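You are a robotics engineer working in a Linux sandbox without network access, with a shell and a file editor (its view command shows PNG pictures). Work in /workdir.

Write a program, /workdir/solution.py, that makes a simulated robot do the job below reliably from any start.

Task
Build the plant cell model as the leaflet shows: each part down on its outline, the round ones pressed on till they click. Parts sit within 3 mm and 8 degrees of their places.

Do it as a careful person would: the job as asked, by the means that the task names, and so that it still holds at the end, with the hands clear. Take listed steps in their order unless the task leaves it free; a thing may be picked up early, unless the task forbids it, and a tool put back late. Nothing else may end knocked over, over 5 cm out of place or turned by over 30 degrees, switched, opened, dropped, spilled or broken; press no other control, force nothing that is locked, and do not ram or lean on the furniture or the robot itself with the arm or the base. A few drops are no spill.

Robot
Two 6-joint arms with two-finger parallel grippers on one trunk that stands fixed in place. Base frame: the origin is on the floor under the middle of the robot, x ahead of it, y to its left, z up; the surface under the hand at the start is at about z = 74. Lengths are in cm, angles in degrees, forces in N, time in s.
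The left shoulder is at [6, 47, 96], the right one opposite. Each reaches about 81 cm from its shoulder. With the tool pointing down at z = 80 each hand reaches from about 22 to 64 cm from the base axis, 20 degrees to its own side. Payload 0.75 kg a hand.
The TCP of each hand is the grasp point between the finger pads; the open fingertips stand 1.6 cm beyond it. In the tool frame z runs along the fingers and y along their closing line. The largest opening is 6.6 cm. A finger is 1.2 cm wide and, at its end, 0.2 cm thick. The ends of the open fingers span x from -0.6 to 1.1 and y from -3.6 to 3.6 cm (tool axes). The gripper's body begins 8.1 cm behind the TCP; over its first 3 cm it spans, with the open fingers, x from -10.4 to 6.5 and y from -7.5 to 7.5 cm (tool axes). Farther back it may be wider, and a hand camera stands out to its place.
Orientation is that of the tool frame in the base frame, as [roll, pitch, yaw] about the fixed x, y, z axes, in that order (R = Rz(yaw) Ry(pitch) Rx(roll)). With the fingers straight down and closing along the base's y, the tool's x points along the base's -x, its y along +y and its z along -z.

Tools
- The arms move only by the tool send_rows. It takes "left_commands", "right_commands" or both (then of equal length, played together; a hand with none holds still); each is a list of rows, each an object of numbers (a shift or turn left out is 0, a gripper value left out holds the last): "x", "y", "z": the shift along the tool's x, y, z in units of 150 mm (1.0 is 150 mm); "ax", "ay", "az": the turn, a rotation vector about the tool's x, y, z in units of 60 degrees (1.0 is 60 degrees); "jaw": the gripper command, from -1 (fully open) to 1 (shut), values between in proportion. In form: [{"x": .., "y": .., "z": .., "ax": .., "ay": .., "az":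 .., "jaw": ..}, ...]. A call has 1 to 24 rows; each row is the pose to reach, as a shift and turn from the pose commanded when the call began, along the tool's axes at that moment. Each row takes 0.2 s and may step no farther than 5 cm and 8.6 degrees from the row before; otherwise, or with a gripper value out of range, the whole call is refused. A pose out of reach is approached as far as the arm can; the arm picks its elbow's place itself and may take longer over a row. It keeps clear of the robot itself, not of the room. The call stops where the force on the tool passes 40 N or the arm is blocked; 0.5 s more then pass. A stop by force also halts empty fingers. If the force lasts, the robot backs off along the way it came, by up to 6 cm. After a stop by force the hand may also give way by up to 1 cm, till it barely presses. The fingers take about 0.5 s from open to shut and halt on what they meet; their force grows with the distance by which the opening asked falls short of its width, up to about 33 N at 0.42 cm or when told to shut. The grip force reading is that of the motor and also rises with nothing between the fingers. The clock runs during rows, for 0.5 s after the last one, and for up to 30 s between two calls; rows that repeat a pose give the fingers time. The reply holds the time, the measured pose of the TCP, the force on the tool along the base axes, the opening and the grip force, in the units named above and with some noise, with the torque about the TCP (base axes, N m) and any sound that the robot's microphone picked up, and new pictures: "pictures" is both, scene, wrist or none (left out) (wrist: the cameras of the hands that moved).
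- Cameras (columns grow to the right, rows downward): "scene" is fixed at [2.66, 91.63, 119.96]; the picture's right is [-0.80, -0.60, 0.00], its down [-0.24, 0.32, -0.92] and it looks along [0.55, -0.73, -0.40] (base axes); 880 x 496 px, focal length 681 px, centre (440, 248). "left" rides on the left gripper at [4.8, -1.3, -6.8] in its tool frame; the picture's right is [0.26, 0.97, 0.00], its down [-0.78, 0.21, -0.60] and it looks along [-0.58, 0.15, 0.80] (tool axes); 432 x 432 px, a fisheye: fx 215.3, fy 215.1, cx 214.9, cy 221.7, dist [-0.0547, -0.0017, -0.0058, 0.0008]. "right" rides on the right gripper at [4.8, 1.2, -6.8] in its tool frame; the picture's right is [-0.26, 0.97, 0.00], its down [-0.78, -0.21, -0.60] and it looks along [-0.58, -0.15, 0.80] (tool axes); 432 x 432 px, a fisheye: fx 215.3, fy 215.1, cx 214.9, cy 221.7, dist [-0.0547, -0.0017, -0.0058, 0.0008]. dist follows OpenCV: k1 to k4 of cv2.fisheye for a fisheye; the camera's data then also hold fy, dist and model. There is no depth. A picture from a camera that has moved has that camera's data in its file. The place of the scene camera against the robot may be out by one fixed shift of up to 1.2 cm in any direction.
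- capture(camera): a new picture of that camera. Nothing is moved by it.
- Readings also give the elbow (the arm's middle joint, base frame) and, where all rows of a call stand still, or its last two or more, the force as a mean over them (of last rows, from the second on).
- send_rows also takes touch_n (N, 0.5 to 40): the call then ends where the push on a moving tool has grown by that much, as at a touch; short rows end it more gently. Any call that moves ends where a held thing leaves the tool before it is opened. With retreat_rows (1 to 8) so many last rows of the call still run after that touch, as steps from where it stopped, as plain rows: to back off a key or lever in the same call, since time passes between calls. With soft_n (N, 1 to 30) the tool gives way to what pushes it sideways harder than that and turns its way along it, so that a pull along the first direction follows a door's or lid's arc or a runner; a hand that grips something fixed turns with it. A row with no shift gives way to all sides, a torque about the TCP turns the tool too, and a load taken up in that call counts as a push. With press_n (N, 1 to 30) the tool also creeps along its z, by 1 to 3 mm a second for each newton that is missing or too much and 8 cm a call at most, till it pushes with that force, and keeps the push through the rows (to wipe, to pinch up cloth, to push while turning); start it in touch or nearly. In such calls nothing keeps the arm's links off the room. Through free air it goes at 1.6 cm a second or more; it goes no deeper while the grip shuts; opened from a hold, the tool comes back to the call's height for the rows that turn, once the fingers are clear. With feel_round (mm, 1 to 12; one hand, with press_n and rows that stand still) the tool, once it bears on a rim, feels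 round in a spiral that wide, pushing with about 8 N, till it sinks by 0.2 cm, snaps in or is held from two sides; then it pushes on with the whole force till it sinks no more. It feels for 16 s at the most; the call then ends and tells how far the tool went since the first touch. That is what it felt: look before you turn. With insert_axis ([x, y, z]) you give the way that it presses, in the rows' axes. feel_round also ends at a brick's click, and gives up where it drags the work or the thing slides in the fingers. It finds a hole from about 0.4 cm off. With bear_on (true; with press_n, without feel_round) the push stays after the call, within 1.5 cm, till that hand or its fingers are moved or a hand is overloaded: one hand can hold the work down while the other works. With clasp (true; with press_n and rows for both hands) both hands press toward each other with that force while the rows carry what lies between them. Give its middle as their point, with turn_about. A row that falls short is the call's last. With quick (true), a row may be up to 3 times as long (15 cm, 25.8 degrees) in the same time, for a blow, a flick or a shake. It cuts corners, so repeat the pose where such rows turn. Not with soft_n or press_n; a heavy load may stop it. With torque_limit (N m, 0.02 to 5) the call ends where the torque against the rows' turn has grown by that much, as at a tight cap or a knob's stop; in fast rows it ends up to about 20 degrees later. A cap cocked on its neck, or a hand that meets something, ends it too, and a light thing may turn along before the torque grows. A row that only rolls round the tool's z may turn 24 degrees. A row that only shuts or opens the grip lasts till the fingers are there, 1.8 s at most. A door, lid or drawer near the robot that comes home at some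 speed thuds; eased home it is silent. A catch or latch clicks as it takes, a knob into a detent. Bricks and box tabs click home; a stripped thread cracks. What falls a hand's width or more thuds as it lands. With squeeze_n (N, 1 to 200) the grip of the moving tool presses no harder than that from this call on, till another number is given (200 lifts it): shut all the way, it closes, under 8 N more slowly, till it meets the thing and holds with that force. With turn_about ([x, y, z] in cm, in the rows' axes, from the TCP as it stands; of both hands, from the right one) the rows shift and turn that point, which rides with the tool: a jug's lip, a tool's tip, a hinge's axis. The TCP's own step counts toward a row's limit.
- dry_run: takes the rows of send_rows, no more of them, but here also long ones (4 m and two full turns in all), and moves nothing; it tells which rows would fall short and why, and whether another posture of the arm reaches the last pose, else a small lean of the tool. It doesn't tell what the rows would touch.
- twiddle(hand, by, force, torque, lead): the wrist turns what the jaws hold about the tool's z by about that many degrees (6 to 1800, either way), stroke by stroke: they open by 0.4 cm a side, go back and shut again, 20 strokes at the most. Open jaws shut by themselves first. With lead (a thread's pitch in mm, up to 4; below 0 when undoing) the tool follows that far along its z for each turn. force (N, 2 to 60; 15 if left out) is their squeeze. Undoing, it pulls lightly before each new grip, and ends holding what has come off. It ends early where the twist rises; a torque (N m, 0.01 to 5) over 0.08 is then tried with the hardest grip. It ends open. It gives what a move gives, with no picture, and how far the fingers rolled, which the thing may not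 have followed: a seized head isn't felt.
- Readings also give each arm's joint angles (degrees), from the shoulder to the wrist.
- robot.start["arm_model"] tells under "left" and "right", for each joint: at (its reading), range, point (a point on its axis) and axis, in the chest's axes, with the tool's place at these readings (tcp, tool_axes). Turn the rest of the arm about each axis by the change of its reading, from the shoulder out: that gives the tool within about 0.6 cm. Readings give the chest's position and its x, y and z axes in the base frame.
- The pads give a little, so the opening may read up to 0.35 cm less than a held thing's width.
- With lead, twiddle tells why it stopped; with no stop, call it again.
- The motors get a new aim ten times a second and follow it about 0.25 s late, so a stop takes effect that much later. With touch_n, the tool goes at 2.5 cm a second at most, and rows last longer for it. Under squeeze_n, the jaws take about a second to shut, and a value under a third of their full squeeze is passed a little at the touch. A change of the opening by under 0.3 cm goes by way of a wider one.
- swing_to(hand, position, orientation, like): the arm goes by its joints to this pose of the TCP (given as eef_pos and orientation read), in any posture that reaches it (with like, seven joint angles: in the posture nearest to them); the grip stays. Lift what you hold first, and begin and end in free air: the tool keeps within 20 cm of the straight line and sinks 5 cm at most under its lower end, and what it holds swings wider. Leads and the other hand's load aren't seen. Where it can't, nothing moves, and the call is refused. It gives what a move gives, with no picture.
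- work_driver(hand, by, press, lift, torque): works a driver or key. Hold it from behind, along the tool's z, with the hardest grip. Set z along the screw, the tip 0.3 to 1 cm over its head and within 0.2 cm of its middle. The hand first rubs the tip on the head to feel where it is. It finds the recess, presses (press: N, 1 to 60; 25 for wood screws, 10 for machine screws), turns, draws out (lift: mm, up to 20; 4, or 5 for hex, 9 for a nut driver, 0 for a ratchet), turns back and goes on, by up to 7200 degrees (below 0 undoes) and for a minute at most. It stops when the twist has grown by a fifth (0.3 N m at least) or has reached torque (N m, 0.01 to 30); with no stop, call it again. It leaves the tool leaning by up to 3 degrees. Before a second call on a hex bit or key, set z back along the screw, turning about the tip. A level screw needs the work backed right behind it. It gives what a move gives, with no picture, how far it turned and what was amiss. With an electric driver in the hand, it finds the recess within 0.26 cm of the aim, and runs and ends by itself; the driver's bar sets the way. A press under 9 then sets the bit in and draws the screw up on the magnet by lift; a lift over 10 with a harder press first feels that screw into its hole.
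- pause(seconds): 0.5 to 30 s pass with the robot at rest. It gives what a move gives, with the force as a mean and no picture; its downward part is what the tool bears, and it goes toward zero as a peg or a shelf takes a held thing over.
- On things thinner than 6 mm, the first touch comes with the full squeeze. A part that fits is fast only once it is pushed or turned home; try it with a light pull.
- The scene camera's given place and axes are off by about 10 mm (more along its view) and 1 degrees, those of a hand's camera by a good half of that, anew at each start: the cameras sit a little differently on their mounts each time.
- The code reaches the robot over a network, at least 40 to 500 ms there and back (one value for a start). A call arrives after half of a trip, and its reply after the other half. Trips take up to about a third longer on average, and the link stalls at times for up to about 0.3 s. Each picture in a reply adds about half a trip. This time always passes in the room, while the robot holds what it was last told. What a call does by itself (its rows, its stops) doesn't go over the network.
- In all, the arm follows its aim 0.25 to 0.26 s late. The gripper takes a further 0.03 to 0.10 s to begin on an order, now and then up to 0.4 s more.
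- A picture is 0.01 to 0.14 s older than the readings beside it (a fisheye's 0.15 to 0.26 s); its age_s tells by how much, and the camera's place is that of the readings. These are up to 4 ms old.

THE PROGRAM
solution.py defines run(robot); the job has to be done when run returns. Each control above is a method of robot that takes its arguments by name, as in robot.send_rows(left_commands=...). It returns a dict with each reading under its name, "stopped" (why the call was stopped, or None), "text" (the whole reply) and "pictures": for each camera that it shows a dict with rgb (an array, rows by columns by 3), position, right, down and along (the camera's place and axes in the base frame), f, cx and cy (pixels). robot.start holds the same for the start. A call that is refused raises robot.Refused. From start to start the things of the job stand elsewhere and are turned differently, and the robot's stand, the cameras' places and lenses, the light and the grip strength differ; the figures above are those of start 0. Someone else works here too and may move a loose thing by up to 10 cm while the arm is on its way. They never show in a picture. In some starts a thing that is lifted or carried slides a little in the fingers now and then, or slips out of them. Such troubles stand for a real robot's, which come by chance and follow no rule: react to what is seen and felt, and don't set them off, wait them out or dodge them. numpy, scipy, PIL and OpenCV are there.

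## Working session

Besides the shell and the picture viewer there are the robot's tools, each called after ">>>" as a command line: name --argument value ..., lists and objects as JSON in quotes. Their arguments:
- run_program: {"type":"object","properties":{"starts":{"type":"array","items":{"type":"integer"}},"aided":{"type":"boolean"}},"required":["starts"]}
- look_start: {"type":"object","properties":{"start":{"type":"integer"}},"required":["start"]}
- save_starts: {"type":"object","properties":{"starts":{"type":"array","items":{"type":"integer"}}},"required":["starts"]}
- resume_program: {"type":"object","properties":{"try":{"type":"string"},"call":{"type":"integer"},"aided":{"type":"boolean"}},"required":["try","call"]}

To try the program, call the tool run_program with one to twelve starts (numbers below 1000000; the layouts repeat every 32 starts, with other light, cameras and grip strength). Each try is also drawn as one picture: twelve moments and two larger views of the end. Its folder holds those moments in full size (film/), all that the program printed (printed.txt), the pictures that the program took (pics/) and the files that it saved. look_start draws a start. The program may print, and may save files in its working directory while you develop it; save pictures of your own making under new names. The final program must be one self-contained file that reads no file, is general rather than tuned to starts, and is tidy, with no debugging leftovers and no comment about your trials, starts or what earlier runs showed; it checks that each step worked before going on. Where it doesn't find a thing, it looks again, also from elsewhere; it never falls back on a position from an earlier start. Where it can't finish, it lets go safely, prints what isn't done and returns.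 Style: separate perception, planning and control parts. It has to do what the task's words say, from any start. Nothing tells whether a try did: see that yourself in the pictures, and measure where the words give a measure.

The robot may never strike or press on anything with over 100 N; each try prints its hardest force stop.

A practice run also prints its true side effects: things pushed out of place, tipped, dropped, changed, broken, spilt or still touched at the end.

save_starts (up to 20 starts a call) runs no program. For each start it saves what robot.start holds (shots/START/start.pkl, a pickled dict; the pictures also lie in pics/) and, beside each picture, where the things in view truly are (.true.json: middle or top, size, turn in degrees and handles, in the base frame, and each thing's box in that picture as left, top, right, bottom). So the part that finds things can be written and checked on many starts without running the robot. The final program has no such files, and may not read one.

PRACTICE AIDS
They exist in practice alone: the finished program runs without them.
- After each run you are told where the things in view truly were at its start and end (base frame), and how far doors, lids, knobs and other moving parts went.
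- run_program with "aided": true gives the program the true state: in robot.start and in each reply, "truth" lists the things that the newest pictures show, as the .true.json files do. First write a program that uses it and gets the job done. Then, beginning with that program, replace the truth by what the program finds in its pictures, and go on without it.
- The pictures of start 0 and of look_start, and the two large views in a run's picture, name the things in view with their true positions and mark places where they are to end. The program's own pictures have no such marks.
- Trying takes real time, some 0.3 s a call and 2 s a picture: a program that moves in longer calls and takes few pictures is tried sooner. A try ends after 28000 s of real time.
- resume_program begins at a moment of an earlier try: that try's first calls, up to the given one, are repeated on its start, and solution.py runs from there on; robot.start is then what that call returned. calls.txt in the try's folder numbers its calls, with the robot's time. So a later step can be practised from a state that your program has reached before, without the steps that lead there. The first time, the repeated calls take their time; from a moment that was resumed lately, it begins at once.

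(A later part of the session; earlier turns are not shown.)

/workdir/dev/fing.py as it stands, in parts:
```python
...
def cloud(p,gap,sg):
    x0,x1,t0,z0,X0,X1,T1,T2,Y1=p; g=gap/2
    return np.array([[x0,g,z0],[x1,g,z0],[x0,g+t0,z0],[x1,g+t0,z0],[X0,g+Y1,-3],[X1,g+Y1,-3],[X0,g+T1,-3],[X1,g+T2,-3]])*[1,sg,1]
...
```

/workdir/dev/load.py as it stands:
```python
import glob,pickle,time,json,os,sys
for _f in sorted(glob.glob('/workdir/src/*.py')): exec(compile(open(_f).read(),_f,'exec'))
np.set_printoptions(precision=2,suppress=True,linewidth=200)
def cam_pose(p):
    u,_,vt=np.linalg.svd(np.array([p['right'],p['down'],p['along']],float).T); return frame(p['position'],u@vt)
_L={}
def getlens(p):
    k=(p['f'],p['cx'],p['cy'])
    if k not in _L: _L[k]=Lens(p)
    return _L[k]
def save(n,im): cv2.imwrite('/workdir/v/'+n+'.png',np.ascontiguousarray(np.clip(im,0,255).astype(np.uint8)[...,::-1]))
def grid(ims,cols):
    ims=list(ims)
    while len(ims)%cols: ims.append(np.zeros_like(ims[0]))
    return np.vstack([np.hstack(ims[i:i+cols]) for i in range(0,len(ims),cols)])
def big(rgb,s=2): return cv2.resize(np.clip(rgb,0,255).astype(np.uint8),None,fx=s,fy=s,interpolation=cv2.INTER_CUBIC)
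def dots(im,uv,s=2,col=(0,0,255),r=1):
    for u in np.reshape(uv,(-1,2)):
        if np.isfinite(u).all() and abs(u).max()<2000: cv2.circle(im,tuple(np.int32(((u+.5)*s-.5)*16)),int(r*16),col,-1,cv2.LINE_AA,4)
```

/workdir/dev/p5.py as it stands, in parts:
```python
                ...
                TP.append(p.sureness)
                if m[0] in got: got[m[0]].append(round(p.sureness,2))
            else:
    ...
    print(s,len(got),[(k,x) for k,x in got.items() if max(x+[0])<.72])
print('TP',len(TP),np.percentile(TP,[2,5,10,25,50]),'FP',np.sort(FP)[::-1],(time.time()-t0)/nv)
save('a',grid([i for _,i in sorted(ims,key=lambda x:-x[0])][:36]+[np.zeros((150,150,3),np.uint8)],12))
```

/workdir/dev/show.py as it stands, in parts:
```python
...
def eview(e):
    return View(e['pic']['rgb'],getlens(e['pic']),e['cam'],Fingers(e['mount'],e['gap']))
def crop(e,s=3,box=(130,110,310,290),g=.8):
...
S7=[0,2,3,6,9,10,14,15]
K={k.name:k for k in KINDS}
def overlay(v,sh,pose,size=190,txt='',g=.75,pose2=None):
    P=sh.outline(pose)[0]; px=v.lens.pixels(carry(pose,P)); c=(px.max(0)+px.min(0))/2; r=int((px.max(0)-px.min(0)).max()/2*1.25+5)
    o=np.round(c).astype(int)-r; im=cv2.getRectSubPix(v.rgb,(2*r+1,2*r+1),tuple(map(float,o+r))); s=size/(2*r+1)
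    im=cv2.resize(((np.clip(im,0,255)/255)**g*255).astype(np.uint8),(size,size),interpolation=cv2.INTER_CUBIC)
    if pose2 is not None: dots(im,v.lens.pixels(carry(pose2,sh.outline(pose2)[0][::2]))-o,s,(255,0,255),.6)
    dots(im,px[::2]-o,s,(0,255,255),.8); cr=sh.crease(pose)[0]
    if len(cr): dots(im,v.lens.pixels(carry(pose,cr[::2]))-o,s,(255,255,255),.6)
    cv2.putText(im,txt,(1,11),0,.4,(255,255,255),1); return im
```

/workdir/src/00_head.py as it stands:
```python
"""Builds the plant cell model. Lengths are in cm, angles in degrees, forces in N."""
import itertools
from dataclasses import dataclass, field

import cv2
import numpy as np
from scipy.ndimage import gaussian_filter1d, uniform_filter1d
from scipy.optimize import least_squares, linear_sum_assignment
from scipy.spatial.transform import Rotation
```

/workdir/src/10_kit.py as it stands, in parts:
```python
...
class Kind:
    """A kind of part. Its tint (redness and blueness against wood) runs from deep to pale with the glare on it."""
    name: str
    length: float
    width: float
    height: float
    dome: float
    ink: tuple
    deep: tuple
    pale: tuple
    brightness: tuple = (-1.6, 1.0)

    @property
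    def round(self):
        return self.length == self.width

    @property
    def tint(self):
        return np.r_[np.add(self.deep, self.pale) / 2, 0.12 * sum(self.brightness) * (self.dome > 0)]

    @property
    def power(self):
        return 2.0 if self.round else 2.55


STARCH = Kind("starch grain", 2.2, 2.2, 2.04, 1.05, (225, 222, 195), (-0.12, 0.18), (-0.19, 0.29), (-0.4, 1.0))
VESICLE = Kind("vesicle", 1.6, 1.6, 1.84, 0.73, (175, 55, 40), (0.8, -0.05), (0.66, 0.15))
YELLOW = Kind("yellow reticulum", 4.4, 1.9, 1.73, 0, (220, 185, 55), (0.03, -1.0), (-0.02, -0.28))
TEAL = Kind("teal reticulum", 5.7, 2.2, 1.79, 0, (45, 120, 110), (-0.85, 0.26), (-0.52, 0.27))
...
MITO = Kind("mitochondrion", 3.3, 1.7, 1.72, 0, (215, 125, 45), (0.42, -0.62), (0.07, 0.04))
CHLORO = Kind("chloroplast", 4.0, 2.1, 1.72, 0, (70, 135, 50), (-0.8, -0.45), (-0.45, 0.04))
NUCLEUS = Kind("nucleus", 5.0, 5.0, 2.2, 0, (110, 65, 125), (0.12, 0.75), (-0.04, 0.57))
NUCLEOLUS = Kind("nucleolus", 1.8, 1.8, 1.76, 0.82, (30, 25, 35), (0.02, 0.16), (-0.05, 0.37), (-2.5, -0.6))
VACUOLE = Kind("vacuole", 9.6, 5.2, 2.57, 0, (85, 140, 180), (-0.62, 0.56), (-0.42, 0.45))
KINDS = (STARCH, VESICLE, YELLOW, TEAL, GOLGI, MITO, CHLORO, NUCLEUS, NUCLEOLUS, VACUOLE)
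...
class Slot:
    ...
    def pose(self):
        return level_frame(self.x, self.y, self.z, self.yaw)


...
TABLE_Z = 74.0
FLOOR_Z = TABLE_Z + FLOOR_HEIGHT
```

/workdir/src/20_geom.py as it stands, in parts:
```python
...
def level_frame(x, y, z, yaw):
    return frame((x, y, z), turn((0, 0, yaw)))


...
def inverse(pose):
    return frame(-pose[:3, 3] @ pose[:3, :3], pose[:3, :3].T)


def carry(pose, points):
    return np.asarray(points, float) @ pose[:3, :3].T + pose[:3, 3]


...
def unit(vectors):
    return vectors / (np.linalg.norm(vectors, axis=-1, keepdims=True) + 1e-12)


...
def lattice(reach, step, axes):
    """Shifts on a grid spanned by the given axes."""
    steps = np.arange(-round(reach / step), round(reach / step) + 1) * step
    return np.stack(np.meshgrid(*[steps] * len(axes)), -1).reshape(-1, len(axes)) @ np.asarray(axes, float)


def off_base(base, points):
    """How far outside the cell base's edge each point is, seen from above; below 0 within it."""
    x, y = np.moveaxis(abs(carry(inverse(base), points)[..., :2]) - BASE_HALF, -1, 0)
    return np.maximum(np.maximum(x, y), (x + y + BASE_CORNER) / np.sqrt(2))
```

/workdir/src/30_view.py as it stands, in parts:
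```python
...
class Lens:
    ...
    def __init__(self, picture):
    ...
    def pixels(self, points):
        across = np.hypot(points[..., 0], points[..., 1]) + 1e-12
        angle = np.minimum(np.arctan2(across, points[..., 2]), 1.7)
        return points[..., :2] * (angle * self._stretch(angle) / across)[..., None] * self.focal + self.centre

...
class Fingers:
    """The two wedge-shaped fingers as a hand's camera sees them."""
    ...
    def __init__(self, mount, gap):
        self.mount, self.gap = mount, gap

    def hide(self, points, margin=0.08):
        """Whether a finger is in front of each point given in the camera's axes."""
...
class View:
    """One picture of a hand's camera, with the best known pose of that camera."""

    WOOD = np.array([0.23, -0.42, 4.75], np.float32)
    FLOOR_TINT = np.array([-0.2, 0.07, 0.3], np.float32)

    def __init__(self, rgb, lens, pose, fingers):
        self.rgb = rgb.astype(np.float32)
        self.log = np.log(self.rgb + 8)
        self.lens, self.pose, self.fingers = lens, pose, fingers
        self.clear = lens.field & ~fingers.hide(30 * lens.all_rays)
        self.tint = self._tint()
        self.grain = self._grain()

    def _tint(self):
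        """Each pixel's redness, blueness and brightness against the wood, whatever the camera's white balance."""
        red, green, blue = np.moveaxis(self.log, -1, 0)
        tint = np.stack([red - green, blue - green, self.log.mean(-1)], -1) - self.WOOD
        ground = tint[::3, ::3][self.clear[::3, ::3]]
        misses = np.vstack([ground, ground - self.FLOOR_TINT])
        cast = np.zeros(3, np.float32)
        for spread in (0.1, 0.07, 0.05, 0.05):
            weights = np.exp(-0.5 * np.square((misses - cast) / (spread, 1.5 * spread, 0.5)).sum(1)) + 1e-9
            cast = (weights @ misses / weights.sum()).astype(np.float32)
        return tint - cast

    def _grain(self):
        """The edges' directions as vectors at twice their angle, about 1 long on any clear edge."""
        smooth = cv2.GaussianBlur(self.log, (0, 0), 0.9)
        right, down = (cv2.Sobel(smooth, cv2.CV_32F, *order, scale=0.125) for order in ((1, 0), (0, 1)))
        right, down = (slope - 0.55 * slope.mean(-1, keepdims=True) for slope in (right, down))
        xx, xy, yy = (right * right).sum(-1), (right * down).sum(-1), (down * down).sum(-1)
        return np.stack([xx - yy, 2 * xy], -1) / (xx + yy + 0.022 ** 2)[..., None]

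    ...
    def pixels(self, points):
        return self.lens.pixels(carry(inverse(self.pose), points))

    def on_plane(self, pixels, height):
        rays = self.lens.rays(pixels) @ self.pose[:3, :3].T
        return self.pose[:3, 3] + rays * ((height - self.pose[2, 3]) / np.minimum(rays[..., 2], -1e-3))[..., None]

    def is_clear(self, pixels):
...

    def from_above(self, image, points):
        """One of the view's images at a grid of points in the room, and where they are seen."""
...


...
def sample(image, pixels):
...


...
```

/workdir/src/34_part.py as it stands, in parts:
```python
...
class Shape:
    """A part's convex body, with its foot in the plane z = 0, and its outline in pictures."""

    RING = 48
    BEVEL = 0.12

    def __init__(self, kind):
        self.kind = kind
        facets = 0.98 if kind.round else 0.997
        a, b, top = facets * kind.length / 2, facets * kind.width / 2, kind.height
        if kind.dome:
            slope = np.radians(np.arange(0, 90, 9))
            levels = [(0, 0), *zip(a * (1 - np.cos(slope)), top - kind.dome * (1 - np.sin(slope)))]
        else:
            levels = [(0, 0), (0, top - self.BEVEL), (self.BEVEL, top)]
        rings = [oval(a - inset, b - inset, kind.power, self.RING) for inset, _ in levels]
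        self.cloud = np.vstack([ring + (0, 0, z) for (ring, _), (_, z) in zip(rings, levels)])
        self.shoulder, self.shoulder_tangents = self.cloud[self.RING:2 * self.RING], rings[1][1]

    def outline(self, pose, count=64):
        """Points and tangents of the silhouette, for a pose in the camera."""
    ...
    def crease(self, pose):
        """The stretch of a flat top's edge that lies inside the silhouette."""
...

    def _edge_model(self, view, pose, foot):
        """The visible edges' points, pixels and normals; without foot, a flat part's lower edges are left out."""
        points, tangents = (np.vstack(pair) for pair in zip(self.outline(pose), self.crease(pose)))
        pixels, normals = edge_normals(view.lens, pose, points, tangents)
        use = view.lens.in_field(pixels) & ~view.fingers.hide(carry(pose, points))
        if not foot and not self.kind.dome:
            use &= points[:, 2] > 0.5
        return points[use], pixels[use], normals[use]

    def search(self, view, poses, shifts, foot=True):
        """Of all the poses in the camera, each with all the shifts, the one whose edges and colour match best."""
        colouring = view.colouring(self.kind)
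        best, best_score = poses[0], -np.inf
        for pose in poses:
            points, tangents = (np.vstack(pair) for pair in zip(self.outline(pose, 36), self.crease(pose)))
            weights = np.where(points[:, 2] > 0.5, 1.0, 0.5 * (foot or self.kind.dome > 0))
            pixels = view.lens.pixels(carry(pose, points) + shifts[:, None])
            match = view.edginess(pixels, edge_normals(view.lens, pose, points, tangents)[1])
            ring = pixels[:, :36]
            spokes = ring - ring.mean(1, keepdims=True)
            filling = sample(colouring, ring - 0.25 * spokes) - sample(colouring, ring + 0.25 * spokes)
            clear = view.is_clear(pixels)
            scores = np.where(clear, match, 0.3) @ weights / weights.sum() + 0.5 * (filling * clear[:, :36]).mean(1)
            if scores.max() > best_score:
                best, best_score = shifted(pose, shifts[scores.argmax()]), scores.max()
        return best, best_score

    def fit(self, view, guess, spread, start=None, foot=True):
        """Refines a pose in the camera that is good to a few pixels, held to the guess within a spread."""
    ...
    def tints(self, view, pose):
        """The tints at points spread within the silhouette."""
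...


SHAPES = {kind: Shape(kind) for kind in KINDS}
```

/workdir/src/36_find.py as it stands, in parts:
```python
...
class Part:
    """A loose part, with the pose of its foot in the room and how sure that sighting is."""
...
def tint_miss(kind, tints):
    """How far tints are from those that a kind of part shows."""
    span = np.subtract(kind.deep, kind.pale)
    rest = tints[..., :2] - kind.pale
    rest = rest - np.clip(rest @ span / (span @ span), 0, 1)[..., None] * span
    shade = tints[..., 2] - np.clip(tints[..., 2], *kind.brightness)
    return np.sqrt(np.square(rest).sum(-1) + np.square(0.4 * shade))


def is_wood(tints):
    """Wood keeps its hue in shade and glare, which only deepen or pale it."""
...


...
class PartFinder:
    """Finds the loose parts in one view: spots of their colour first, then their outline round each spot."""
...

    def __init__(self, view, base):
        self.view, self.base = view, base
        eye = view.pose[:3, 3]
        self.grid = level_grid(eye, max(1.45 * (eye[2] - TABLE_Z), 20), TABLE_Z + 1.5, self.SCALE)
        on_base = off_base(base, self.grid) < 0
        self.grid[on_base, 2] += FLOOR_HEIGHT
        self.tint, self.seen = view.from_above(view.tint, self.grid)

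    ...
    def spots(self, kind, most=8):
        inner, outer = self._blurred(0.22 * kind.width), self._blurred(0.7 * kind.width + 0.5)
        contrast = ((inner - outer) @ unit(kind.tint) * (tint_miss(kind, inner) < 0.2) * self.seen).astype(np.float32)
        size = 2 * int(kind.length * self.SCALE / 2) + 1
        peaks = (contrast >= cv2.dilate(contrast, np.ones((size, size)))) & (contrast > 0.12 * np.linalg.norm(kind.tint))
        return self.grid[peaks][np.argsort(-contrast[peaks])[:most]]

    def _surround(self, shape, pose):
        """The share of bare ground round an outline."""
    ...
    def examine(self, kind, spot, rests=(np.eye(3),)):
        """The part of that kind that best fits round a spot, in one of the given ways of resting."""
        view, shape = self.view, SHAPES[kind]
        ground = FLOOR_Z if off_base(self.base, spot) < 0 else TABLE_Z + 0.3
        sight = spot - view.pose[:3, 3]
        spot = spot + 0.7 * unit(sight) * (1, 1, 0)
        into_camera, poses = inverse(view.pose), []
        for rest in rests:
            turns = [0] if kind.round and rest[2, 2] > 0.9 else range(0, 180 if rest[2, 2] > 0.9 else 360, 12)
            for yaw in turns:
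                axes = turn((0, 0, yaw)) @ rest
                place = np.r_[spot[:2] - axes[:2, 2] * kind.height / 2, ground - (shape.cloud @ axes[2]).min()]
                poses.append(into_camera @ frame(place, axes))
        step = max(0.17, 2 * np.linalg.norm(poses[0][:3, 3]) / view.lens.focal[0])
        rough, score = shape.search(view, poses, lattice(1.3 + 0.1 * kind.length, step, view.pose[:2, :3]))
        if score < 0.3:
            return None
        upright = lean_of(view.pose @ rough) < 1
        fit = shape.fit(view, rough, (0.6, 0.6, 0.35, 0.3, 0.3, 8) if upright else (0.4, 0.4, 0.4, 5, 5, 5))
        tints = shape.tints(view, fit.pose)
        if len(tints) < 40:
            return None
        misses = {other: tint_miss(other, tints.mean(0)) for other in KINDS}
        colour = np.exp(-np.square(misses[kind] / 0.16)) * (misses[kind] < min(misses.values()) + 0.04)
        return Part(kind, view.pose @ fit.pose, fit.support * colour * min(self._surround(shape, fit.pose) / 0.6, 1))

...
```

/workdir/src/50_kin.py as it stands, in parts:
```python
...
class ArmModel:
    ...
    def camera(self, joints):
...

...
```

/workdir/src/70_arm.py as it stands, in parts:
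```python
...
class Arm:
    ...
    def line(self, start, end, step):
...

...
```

View /workdir/v/a.png

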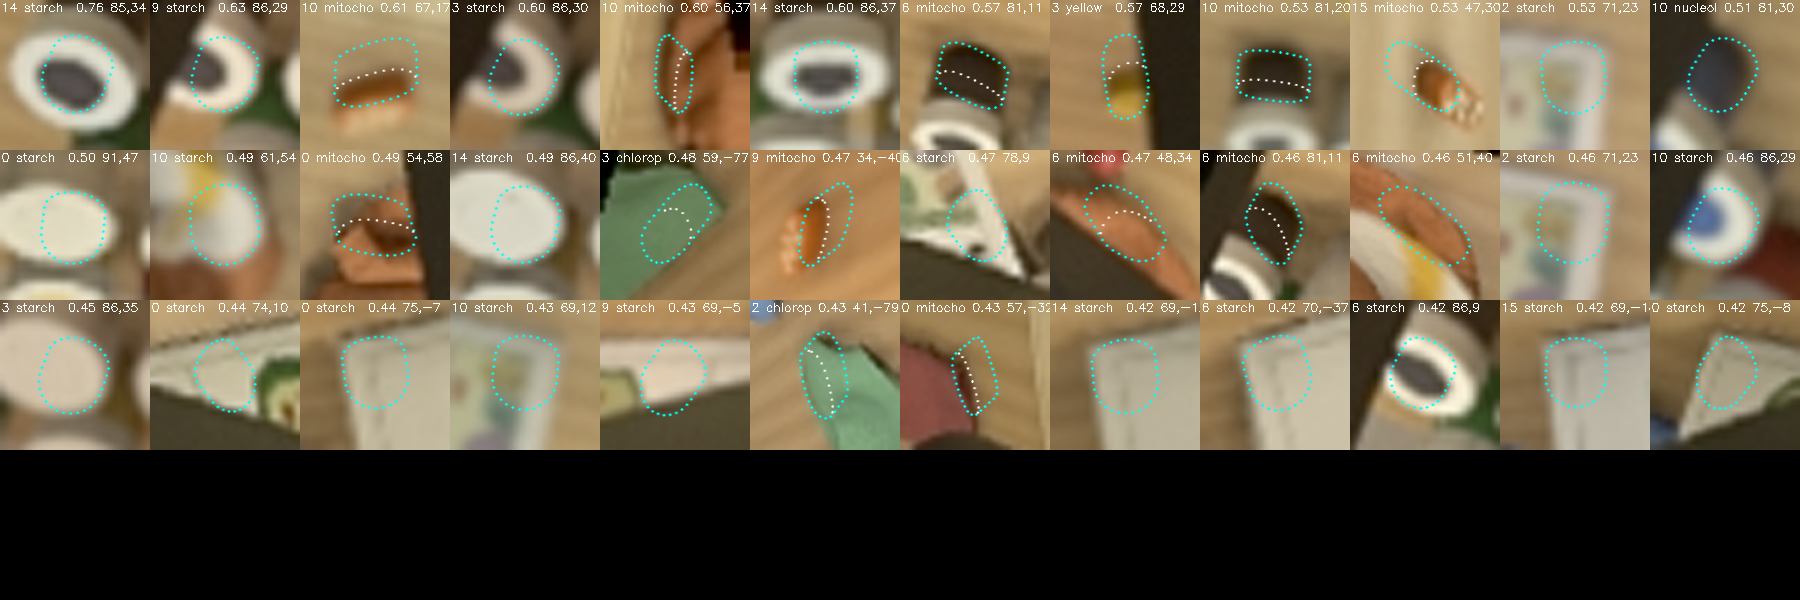

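```bash
cd /workdir; python3 - <<'EOF'
p='src/34_part.py'; s=open(p).read()
s=s.replace('''            clear = view.is_clear(pixels)
            scores = np.where(clear, match, 0.3) @ weights / weights.sum() + 0.5 * (filling * clear[:, :36]).mean(1)
''','''            clear = view.is_clear(pixels)
            scores = np.where(clear, match, 0.3) @ weights / weights.sum() + 0.5 * (filling * clear[:, :36]).mean(1)
            if len(points) > 36:
                wall = view.lens.pixels(carry(pose, points[36::2] * (1, 1, 0.5)) + shifts[:, None])
                scores += 0.4 * np.where(view.is_clear(wall), sample(colouring, wall) - 0.7, 0).mean(1)
''')
open(p,'w').write(s)
p='src/36_find.py'; s=open(p).read()
s=s.replace('''        return Part(kind, view.pose @ fit.pose, fit.support * colour * min(self._surround(shape, fit.pose) / 0.6, 1))''','''        apart = np.interp(self._surround(shape, fit.pose), (0.3, 0.75), (0, 1))
        return Part(kind, view.pose @ fit.pose, fit.support * colour * apart)''')
open(p,'w').write(s)
EOF
cd dev; sed -i 's/            else:$/            elif p.pose[0,3]<80:/; s/np.sort(FP)\[::-1\]/np.sort(FP)[::-1][:20]/; s/round(p.sureness,2)/round(float(p.sureness),2)/' p5.py; (python3 p5.py above > /tmp/ab.txt; cp ../v/a.png ../v/b.png) & sleep 1; python3 p5.py survey; wait; cat /tmp/ab.txt
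```

```text
0 15 [(('nucleus', (66.6, 35.6, 76.0)), [0.6, 0.67, 0.67])]
2 15 []
3 15 [(('nucleus', (69.1, 41.9, 75.4)), [0.57, 0.47])]
6 15 []
9 15 []
10 15 [(('nucleus', (27.5, 16.3, 75.4)), [0.3])]
14 15 [(('yellow reticulum', (23.5, 32.1, 74.9)), [0.56]), (('starch grain', (48.6, -35.9, 75.0)), [0.62, 0.59])]
15 15 []
TP 313 [0.35 0.52 0.62 0.75 0.85] FP [0.52 0.41 0.39 0.37 0.36 0.35 0.35 0.34 0.34 0.33 0.33 0.32 0.32 0.32 0.31 0.3  0.3  0.29 0.28 0.28] 1.7129724361002445
0 14 [(('nucleus', (66.6, 35.6, 76.0)), [0.54])]
2 15 [(('chloroplast', (35.1, -13.9, 74.9)), [0.52])]
3 15 [(('vacuole', (51.9, -30.2, 75.9)), [0.22, 0.67]), (('chloroplast', (44.1, -43.6, 74.9)), [0.69])]
6 14 [(('chloroplast', (28.1, 12.3, 74.9)), [0.56])]
9 15 [(('starch grain', (32.7, -15.6, 75.0)), [0.53]), (('chloroplast', (49.7, -42.7, 74.9)), [0.61])]
10 13 [(('mitochondrion', (41.0, -50.2, 74.9)), [0.59]), (('chloroplast', (49.6, 17.3, 75.5)), [0.61, 0.67])]
14 15 []
15 15 [(('vesicle', (62.9, -38.4, 74.9)), [0.57, 0.7]), (('nucleus', (74.2, 34.9, 75.4)), [0.66])]
TP 306 [0.42 0.55 0.62 0.76 0.87] FP [0.7  0.57 0.55 0.48 0.46 0.45 0.4  0.4  0.39 0.39 0.36 0.35 0.35 0.35 0.35 0.34 0.34 0.34 0.33 0.33] 1.4900379968901811
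```

```bash
cd /workdir/dev; cat > p6.py <<'EOF'
from show import *
EE=pickle.load(open('items.pkl','rb')); ims=[]
for e in EE:
    v=None
    for n,P,t in e['parts']:
        if not (n=='nucleus' or (e['tag']=='above' and t['centre']==e['thing']['centre'])): continue
        v=v or eview(e); 
        if not v.is_clear(v.pixels(P[:3,3]+(0,0,1.5))) or np.linalg.norm(P[:2,3]-v.pose[:2,3])>30: continue
        B=e['G'][e['h']]@level_frame(*e['base']['centre'][:2],76,e['base']['yaw']); F=PartFinder(v,B)
        p=F.examine(K[n],P[:3,3]+(0,0,1.5))
        if p and p.sureness<.68:
            sh=SHAPES[p.kind]; pc=inverse(v.pose)@p.pose; f=sh.fit(v,pc,(.1,.1,.1,.3,.3,1)); tt=sh.tints(v,pc).mean(0)
            ims.append(overlay(v,sh,pc,220,f"{e['s']} {e['tag'][:2]} {p.sureness:.2f} s{f.support:.2f} c{tint_miss(p.kind,tt):.2f} r{F._surround(sh,pc):.2f}"))
print(len(ims)); save('a',grid(ims[:28],7))
EOF
python3 p6.py
```

```text
25
```

View /workdir/v/a.png

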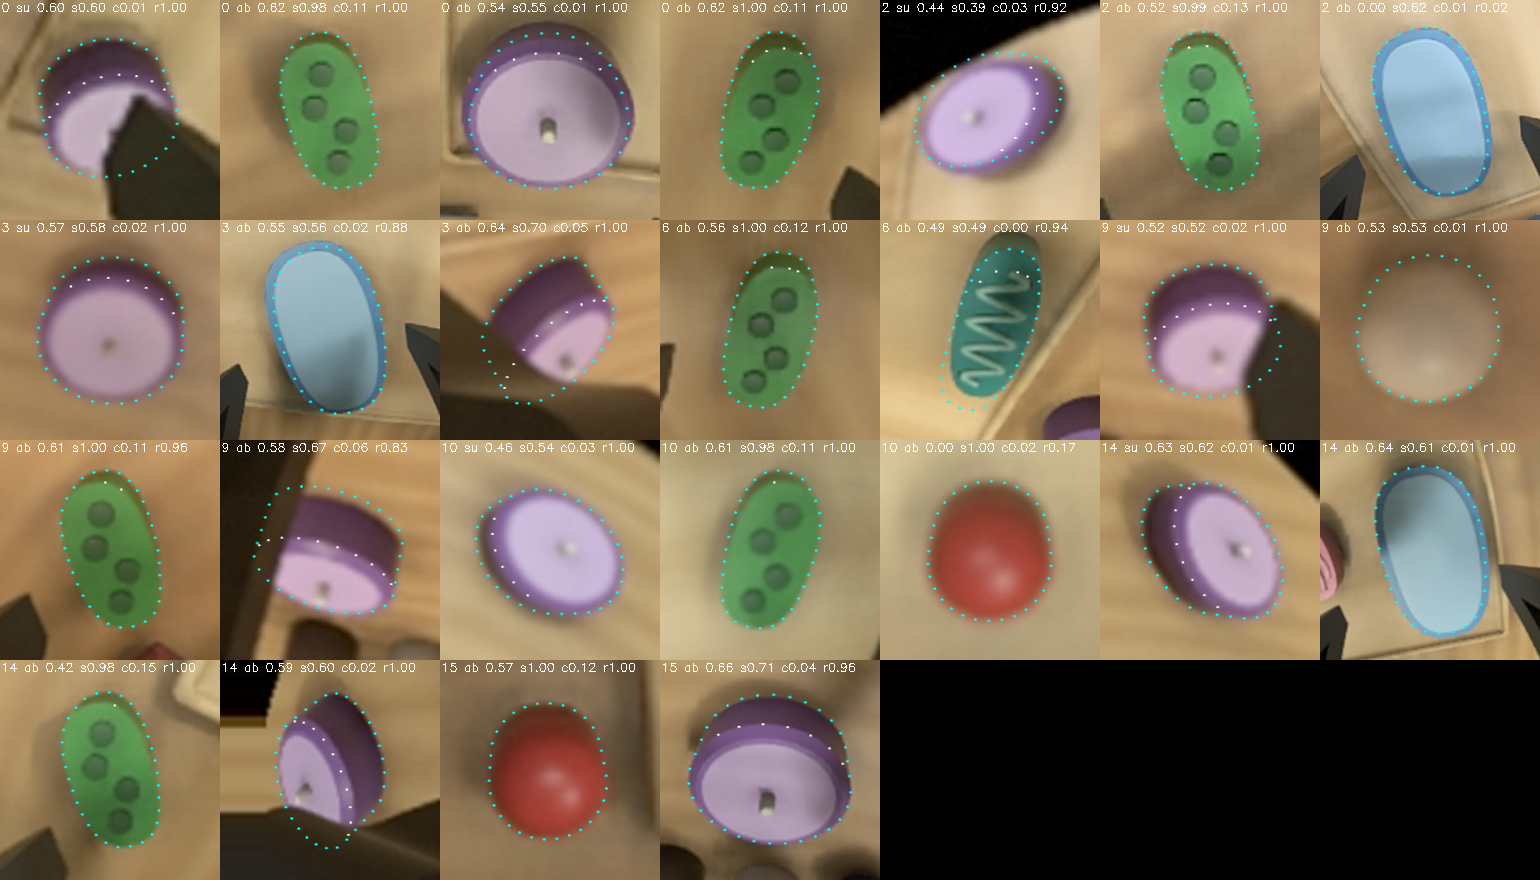

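```bash
cd /workdir; python3 - <<'EOF'
p='src/30_view.py'; s=open(p).read()
s=s.replace('''    """One picture of a hand's camera, with the best known pose of that camera."""
''','''    """One picture of a hand's camera, with the best known poses of that camera and of the cell base."""
''')
s=s.replace('''    def __init__(self, rgb, lens, pose, fingers):''','''    def __init__(self, rgb, lens, pose, fingers, base):''')
s=s.replace('''        self.lens, self.pose, self.fingers = lens, pose, fingers
        self.clear = lens.field & ~fingers.hide(30 * lens.all_rays)
        self.tint = self._tint()
        self.grain = self._grain()

    def _tint(self):''','''        self.lens, self.pose, self.fingers, self.base = lens, pose, fingers, base
        self.clear = lens.field & ~fingers.hide(30 * lens.all_rays)

    @cached_property
    def tint(self):''')
s=s.replace('''        ground = tint[::3, ::3][self.clear[::3, ::3]]
        misses = np.vstack([ground, ground - self.FLOOR_TINT])
        cast = np.zeros(3, np.float32)
        for spread in (0.1, 0.07, 0.05, 0.05):''','''        pixels = 4 * np.argwhere(self.clear[::4, ::4])
        on_floor = off_base(self.base, self.on_plane(pixels[:, ::-1], FLOOR_Z)) < 0
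        misses = tint[tuple(pixels.T)] - on_floor[:, None] * self.FLOOR_TINT
        cast = np.zeros(3, np.float32)
        for spread in (0.15, 0.1, 0.07, 0.05, 0.05):''')
s=s.replace('''    def _grain(self):''','''    @cached_property
    def grain(self):''')
open(p,'w').write(s)
p='src/00_head.py'; s=open(p).read()
s=s.replace("from dataclasses import dataclass, field\n","from dataclasses import dataclass, field\nfrom functools import cached_property\n"); open(p,'w').write(s)
p='src/36_find.py'; s=open(p).read()
s=s.replace('''    def __init__(self, view, base):
        self.view, self.base = view, base''','''    def __init__(self, view):
        self.view, self.base = view, view.base''').replace("off_base(base, self.grid)","off_base(self.base, self.grid)")
open(p,'w').write(s)
p='src/10_kit.py'; s=open(p).read()
s=s.replace('''    brightness: tuple = (-1.6, 1.0)
''','''    brightness: tuple = (-1.6, 1.0)
    border: float = 0.0
''')
open(p,'w').write(s)
p='src/34_part.py'; s=open(p).read()
s=s.replace('''        else:
            levels = [(0, 0), (0, top - self.BEVEL), (self.BEVEL, top)]''','''        elif kind.border:
            levels = [(0, 0), (0, top - self.STEP), (kind.border, top)]
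        else:
            levels = [(0, 0), (0, top - self.BEVEL), (self.BEVEL, top)]''')
s=s.replace("    BEVEL = 0.12\n","    BEVEL = 0.12\n    STEP = 0.12\n")
s=s.replace('''        self.shoulder, self.shoulder_tangents = self.cloud[self.RING:2 * self.RING], rings[1][1]
''','''        self.shoulder, self.shoulder_tangents = self.cloud[self.RING:2 * self.RING], rings[1][1]
        self.plate, self.plate_tangents = self.cloud[-self.RING::2], rings[-1][1][::2]
''')
s=s.replace('''    def _edge_model(self, view, pose, foot):''','''    def edges(self, pose, count=64):
        """The silhouette, the crease, and the edge of the pale plate that some parts have on top."""
        use = (unit(inverse(pose)[:3, 3] - self.plate)[:, 2] > 0.3) & (self.kind.border > 0)
        pieces = self.outline(pose, count), self.crease(pose), (self.plate[use], self.plate_tangents[use])
        return [np.vstack(column) for column in zip(*pieces)]

    def _edge_model(self, view, pose, foot):''')
s=s.replace("points, tangents = (np.vstack(pair) for pair in zip(self.outline(pose), self.crease(pose)))","points, tangents = self.edges(pose)")
s=s.replace("points, tangents = (np.vstack(pair) for pair in zip(self.outline(pose, 36), self.crease(pose)))","points, tangents = self.edges(pose, 36)")
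s=s.replace('''            if len(points) > 36:
                wall = view.lens.pixels(carry(pose, points[36::2] * (1, 1, 0.5)) + shifts[:, None])
''','''            wall = self.crease(pose)[0][::2] * (1, 1, 0.5)
            if len(wall):
                wall = view.lens.pixels(carry(pose, wall) + shifts[:, None])
''')
open(p,'w').write(s)
p='dev/show.py'; s=open(p).read()
s=s.replace("Fingers(e['mount'],e['gap']))","Fingers(e['mount'],e['gap']),e['G'][e['h']]@level_frame(*e['base']['centre'][:2],76,e['base']['yaw']))")
s=s.replace("cr=sh.crease(pose)[0]","cr=sh.edges(pose)[0][64:]")
open(p,'w').write(s)
EOF
cd dev; sed -i 's/PartFinder(v,B)/PartFinder(v)/' p5.py p6.py; cat > p7.py <<'EOF'
from show import *
import dataclasses
EE=pickle.load(open('items.pkl','rb'))
for kind in (NUCLEUS,VACUOLE):
    D=[]
    for e in EE:
        for n,P,t in e['parts']:
            if n!=kind.name or e['tag']!='above': continue
            v=eview(e)
            if v.is_clear(v.pixels(P[:3,3]+(0,0,1.5))) and np.linalg.norm(P[:2,3]-v.pose[:2,3])<14: D.append((v,inverse(v.pose)@P))
    print(kind.name,len(D))
    def score(x):
        Shape.STEP=x[1]; sh=Shape(dataclasses.replace(kind,border=x[0],height=x[2])); r=[]
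        for v,P in D:
            st,_=sh.search(v,[P],lattice(.45,.15,v.pose[:3,:3])); f=sh.fit(v,P,(.6,.6,.5,.3,.3,5),st); r.append(f.support)
        return np.mean(r),np.round(r,2)
    for b in(.3,.36,.42,.48,.54):
        print(b,[round(score((b,st,kind.height))[0],3) for st in(.02,.08,.14,.2,.3)])
    for h in(-.2,-.1,0,.1,.2): print('h',h,[round(score((b,.12,kind.height+h))[0],3) for b in (.36,.42,.48)])
EOF
time python3 p7.py
```

```text
nucleus 10
0.3 [np.float64(0.724), np.float64(0.742), np.float64(0.746), np.float64(0.749), np.float64(0.721)]
0.36 [np.float64(0.72), np.float64(0.748), np.float64(0.78), np.float64(0.786), np.float64(0.721)]
0.42 [np.float64(0.706), np.float64(0.761), np.float64(0.811), np.float64(0.851), np.float64(0.862)]
0.48 [np.float64(0.695), np.float64(0.737), np.float64(0.781), np.float64(0.881), np.float64(0.909)]
0.54 [np.float64(0.63), np.float64(0.684), np.float64(0.712), np.float64(0.723), np.float64(0.735)]
h -0.2 [np.float64(0.771), np.float64(0.813), np.float64(0.774)]
h -0.1 [np.float64(0.789), np.float64(0.824), np.float64(0.779)]
h 0 [np.float64(0.763), np.float64(0.804), np.float64(0.759)]
h 0.1 [np.float64(0.747), np.float64(0.769), np.float64(0.729)]
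h 0.2 [np.float64(0.734), np.float64(0.764), np.float64(0.698)]
vacuole 13
0.3 [np.float64(0.766), np.float64(0.741), np.float64(0.739), np.float64(0.759), np.float64(0.772)]
0.36 [np.float64(0.799), np.float64(0.798), np.float64(0.76), np.float64(0.745), np.float64(0.765)]
0.42 [np.float64(0.871), np.float64(0.899), np.float64(0.902), np.float64(0.869), np.float64(0.837)]
0.48 [np.float64(0.838), np.float64(0.903), np.float64(0.909), np.float64(0.915), np.float64(0.854)]
0.54 [np.float64(0.731), np.float64(0.741), np.float64(0.787), np.float64(0.815), np.float64(0.821)]
h -0.2 [np.float64(0.792), np.float64(0.865), np.float64(0.883)]
h -0.1 [np.float64(0.779), np.float64(0.906), np.float64(0.912)]
h 0 [np.float64(0.778), np.float64(0.906), np.float64(0.91)]
h 0.1 [np.float64(0.754), np.float64(0.898), np.float64(0.892)]
h 0.2 [np.float64(0.742), np.float64(0.87), np.float64(0.864)]
real	0m37.358s
user	0m35.101s
sys	0m2.447s
```

```bash
cd /workdir/dev; python3 - <<'EOF'
s=open('p7.py').read()
s=s[:s.index("    for b in(.3")]+'''    for h in(-.1,0,.1):
      for b in(.44,.47,.5):
        print(h,b,np.array([round(score((b,st,kind.height+h))[0],3) for st in(.1,.15,.2,.25,.3,.35,.4)])*100)
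'''
open('p7.py','w').write(s)
EOF
python3 p7.py; python3 - <<'EOF'
import json
for t in json.load(open('/workdir/shots/3/pics/000_scene.true.json'))['things']: print(t['name'],t['size'],t['foot_top_z'])
EOF
```

```text
nucleus 10
-0.1 0.44 [78.8 83.8 85.8 87.4 91.2 90.8 83.6]
-0.1 0.47 [77.6 81.5 88.9 90.8 91.2 90.9 83.9]
-0.1 0.5 [73.8 79.  82.4 89.5 90.7 91.2 89.6]
0 0.44 [78.3 84.  87.8 89.9 91.4 89.6 84.7]
0 0.47 [75.4 81.9 89.4 90.8 91.  91.5 90.1]
0 0.5 [75.  78.  82.7 89.7 90.9 90.9 85.6]
0.1 0.44 [73.9 81.5 84.9 88.5 91.2 89.9 84.4]
0.1 0.47 [71.  80.4 86.9 90.6 90.8 90.9 89.1]
0.1 0.5 [69.9 74.2 79.1 88.2 90.5 90.9 88.5]
vacuole 13
-0.1 0.44 [92.2 92.  91.6 84.7 79.4 78.3 75.1]
-0.1 0.47 [91.8 91.6 92.  89.1 81.2 79.  74.1]
-0.1 0.5 [86.9 88.  88.3 85.8 83.4 79.2 73.8]
0 0.44 [92.  92.1 91.3 84.6 82.5 80.1 79.2]
0 0.47 [91.4 92.3 91.4 89.6 83.9 79.1 76.2]
0 0.5 [86.1 88.2 88.3 87.  84.8 79.1 75.8]
0.1 0.44 [90.2 91.6 91.1 84.4 81.1 80.9 79.6]
0.1 0.47 [89.3 91.3 90.9 88.7 83.7 81.4 80. ]
0.1 0.5 [84.6 86.9 86.9 86.  84.8 81.3 78.3]
cell base [30.0, 22.0, 2.7] [74.0, 76.7]
blue vacuole [9.6, 5.2, 2.6] [74.6, 77.2]
green chloroplast [4.0, 2.1, 1.8] [74.0, 75.8]
green chloroplast [4.0, 2.1, 1.8] [74.6, 76.4]
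green chloroplast [4.0, 2.1, 1.8] [74.6, 76.4]
orange mitochondrion [3.3, 1.7, 1.8] [74.0, 75.8]
orange mitochondrion [3.3, 1.7, 1.8] [74.6, 76.4]
orange mitochondrion [3.3, 1.7, 1.8] [74.0, 75.8]
pink golgi body [4.7, 2.7, 1.9] [74.0, 75.9]
teal reticulum [5.7, 2.2, 1.9] [74.6, 76.5]
yellow reticulum [4.4, 1.9, 1.8] [74.0, 75.8]
purple nucleus [5.0, 5.0, 2.9] [74.0, 76.9]
red vesicle [1.6, 1.6, 1.8] [74.6, 76.4]
red vesicle [1.6, 1.6, 1.8] [74.0, 75.8]
white starch grain [2.2, 2.2, 2.0] [74.0, 76.0]
black nucleolus [1.8, 1.8, 1.7] [74.6, 76.3]
```

```bash
cd /workdir; python3 - <<'EOF'
p='src/10_kit.py'; s=open(p).read()
s=s.replace("    border: float = 0.0\n","    plate: tuple = ()\n")
s=s.replace("(0.12, 0.75), (-0.04, 0.57))","(0.12, 0.75), (-0.04, 0.57), plate=(0.47, 0.3))").replace("(-0.62, 0.56), (-0.42, 0.45))","(-0.62, 0.56), (-0.42, 0.45), plate=(0.46, 0.15))")
open(p,'w').write(s)
p='src/34_part.py'; s=open(p).read()
s=s.replace('''        elif kind.border:
            levels = [(0, 0), (0, top - self.STEP), (kind.border, top)]
        else:
            levels = [(0, 0), (0, top - self.BEVEL), (self.BEVEL, top)]''','''        else:
            border, step = kind.plate or self.BEVEL
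            levels = [(0, 0), (0, top - step), (border, top)]''').replace("    BEVEL = 0.12\n    STEP = 0.12\n","    BEVEL = (0.12, 0.12)\n").replace("(self.kind.border > 0)","bool(self.kind.plate)")
open(p,'w').write(s)
EOF
cd dev; cat > p8.py <<'EOF'
from show import *
EE=pickle.load(open('items.pkl','rb')); T={k:[] for k in KINDS}; im=np.full((700,900,3),255,np.uint8); SUR=[]
f=lambda t:(int(500+t[0]*400),int(330-t[1]*300))
for e in EE:
    v=eview(e); F=PartFinder(v)
    for n,P,t in e['parts']:
        if not v.is_clear(v.pixels(P[:3,3]+(0,0,1.5))) or np.linalg.norm(P[:2,3]-v.pose[:2,3])>1.4*(v.pose[2,3]-74): continue
        sh=SHAPES[K[n]]; Pc=inverse(v.pose)@P; st,_=sh.search(v,[Pc],lattice(.6,.2,v.pose[:2,:3])); ft=sh.fit(v,Pc,(.6,.6,.5,.3,.3,5),st)
        tt=sh.tints(v,ft.pose)
        if ft.support>.7 and len(tt)>60: T[K[n]].append(tt.mean(0)); SUR.append(F._surround(sh,ft.pose)); cv2.circle(im,f(tt.mean(0)),3 if e['tag']=='above' else 2,K[n].ink if K[n]!=STARCH else (150,150,150),-1)
for k in KINDS:
    t=np.array(T[k]); cv2.line(im,f(k.deep),f(k.pale),(0,0,0)); m=tint_miss(k,t); c=t[:,:2].mean(0); u=np.linalg.svd(t[:,:2]-c)[2][0]; u*=np.sign(u@c); a=(t[:,:2]-c)@u
    print(k.name,len(t),'miss',np.percentile(m,[50,90,100]),'fit',c+u*np.percentile(a,96),c+u*np.percentile(a,4),'bright',np.percentile(t[:,2],[0,50,100]))
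print(np.percentile(SUR,[0,1,2,5,10]))
save('a',im)
EOF
python3 p8.py
```

```text
starch grain 19 miss [0.02 0.03 0.09] fit [-0.15  0.26] [-0.09  0.14] bright [-0.39  0.16  0.42]
vesicle 77 miss [0.06 0.12 0.2 ] fit [0.8  0.12] [ 0.66 -0.08] bright [-1.13 -0.75 -0.34]
yellow reticulum 36 miss [0.02 0.1  0.14] fit [ 0.07 -1.12] [-0.02 -0.33] bright [-0.82 -0.33  0.12]
teal reticulum 42 miss [0.02 0.08 0.12] fit [-0.77  0.23] [-0.52  0.27] bright [-0.81 -0.35  0.13]
golgi body 33 miss [0.02 0.05 0.08] fit [0.3  0.42] [0.17 0.45] bright [-0.34  0.02  0.38]
mitochondrion 95 miss [0.01 0.03 0.06] fit [ 0.34 -0.48] [ 0.11 -0.01] bright [-0.92 -0.26  0.33]
chloroplast 105 miss [0.05 0.11 0.15] fit [-0.8  -0.47] [-0.54 -0.02] bright [-1.38 -0.62 -0.04]
nucleus 25 miss [0.02 0.04 0.13] fit [0.08 0.67] [-0.03  0.58] bright [-0.39 -0.05  0.24]
nucleolus 37 miss [0.01 0.04 0.19] fit [-0.03  0.34] [0.02 0.12] bright [-1.35 -1.08 -0.75]
vacuole 40 miss [0.02 0.03 0.04] fit [-0.51  0.53] [-0.41  0.45] bright [-0.39  0.04  0.44]
[0.58 0.77 0.82 0.92 0.96]
```

View /workdir/v/a.png

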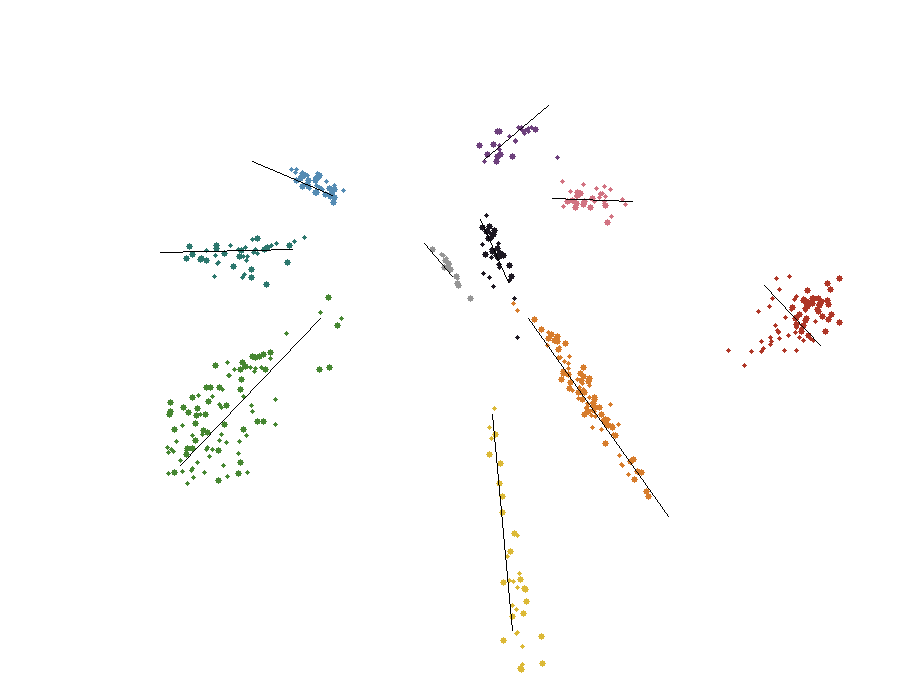

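```bash
cd /workdir; python3 - <<'EOF'
p='src/10_kit.py'; s=open(p).read()
s=s.replace("(0.8, -0.05), (0.66, 0.15))","(0.82, 0.12), (0.64, -0.06))").replace("(0.03, -1.0), (-0.02, -0.28)","(0.06, -1.1), (-0.02, -0.28)").replace("(-0.12, 0.18), (-0.19, 0.29)","(-0.1, 0.15), (-0.17, 0.28)").replace("(-0.8, -0.45), (-0.45, 0.04)","(-0.8, -0.45), (-0.48, 0.04)")
open(p,'w').write(s)
p='src/36_find.py'; s=open(p).read()
s=s.replace("    return np.sqrt(np.square(rest).sum(-1) + np.square(0.4 * shade))","    return np.sqrt(np.square(rest).sum(-1) + np.square(0.4 * shade)) / max(np.linalg.norm(kind.tint[:2]) / 0.4, 1)")
s=s.replace("(tint_miss(kind, inner) < 0.2)","(tint_miss(kind, inner) < 0.17)").replace("misses[kind] / 0.16","misses[kind] / 0.15")
open(p,'w').write(s)
EOF
cat > src/38_terrain.py <<'EOF'
# ======================================================================
# Perception: the table
# ======================================================================

class Terrain:
    """A map of the table from above: where it is bare and level, and how tall the clutter may be elsewhere."""

    SCALE = 3.0
    CORNER = np.array([10.0, -85.0])
    SIZE = (85, 170)

    def __init__(self):
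        x, y = (corner + np.arange(size * self.SCALE) / self.SCALE for corner, size in zip(self.CORNER, self.SIZE))
        self.points = np.stack(np.broadcast_arrays(x[:, None], y[None], TABLE_Z + 0.4), -1)
        self.seen, self.wood, self.edges = (np.zeros(self.points.shape[:2], np.float32) for _ in range(3))

    def add(self, view):
        eye = view.pose[:3, 3]
        tint, seen = view.from_above(view.tint, self.points)
        seen &= np.linalg.norm(self.points[..., :2] - eye[:2], axis=-1) < 1.5 * (eye[2] - TABLE_Z)
        seen = cv2.erode(seen.astype(np.uint8), np.ones((5, 5))) > 0
        wood = seen & is_wood(cv2.GaussianBlur(tint, (0, 0), 0.8))
        relief = abs(cv2.GaussianBlur(tint[..., 2], (0, 0), 0.7) - cv2.GaussianBlur(tint[..., 2], (0, 0), 2.0))
        self.seen += seen
        self.wood += wood
        self.edges += wood * relief
EOF
cd dev; cat > p9.py <<'EOF'
from show import *
EE=pickle.load(open('items.pkl','rb')); ims=[]
for s in S7:
    T=Terrain(); 
    for e in EE:
        if e['s']==s and e['tag']=='survey': T.add(eview(e))
    w=T.wood/np.maximum(T.seen,1); ed=T.edges/np.maximum(T.wood,1)
    im=np.zeros(w.shape+(3,)); im[...]=(T.wood>0)[...,None]*(120+130*w[...,None]); im[T.seen==0]=(0,0,120); im[...,1:]*=1-np.clip(ed/.05,0,1)[...,None]
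    ims.append(im[::-1,::-1])
save('a',grid(ims,3))
EOF
python3 p9.py
```

```text
(no output)
```

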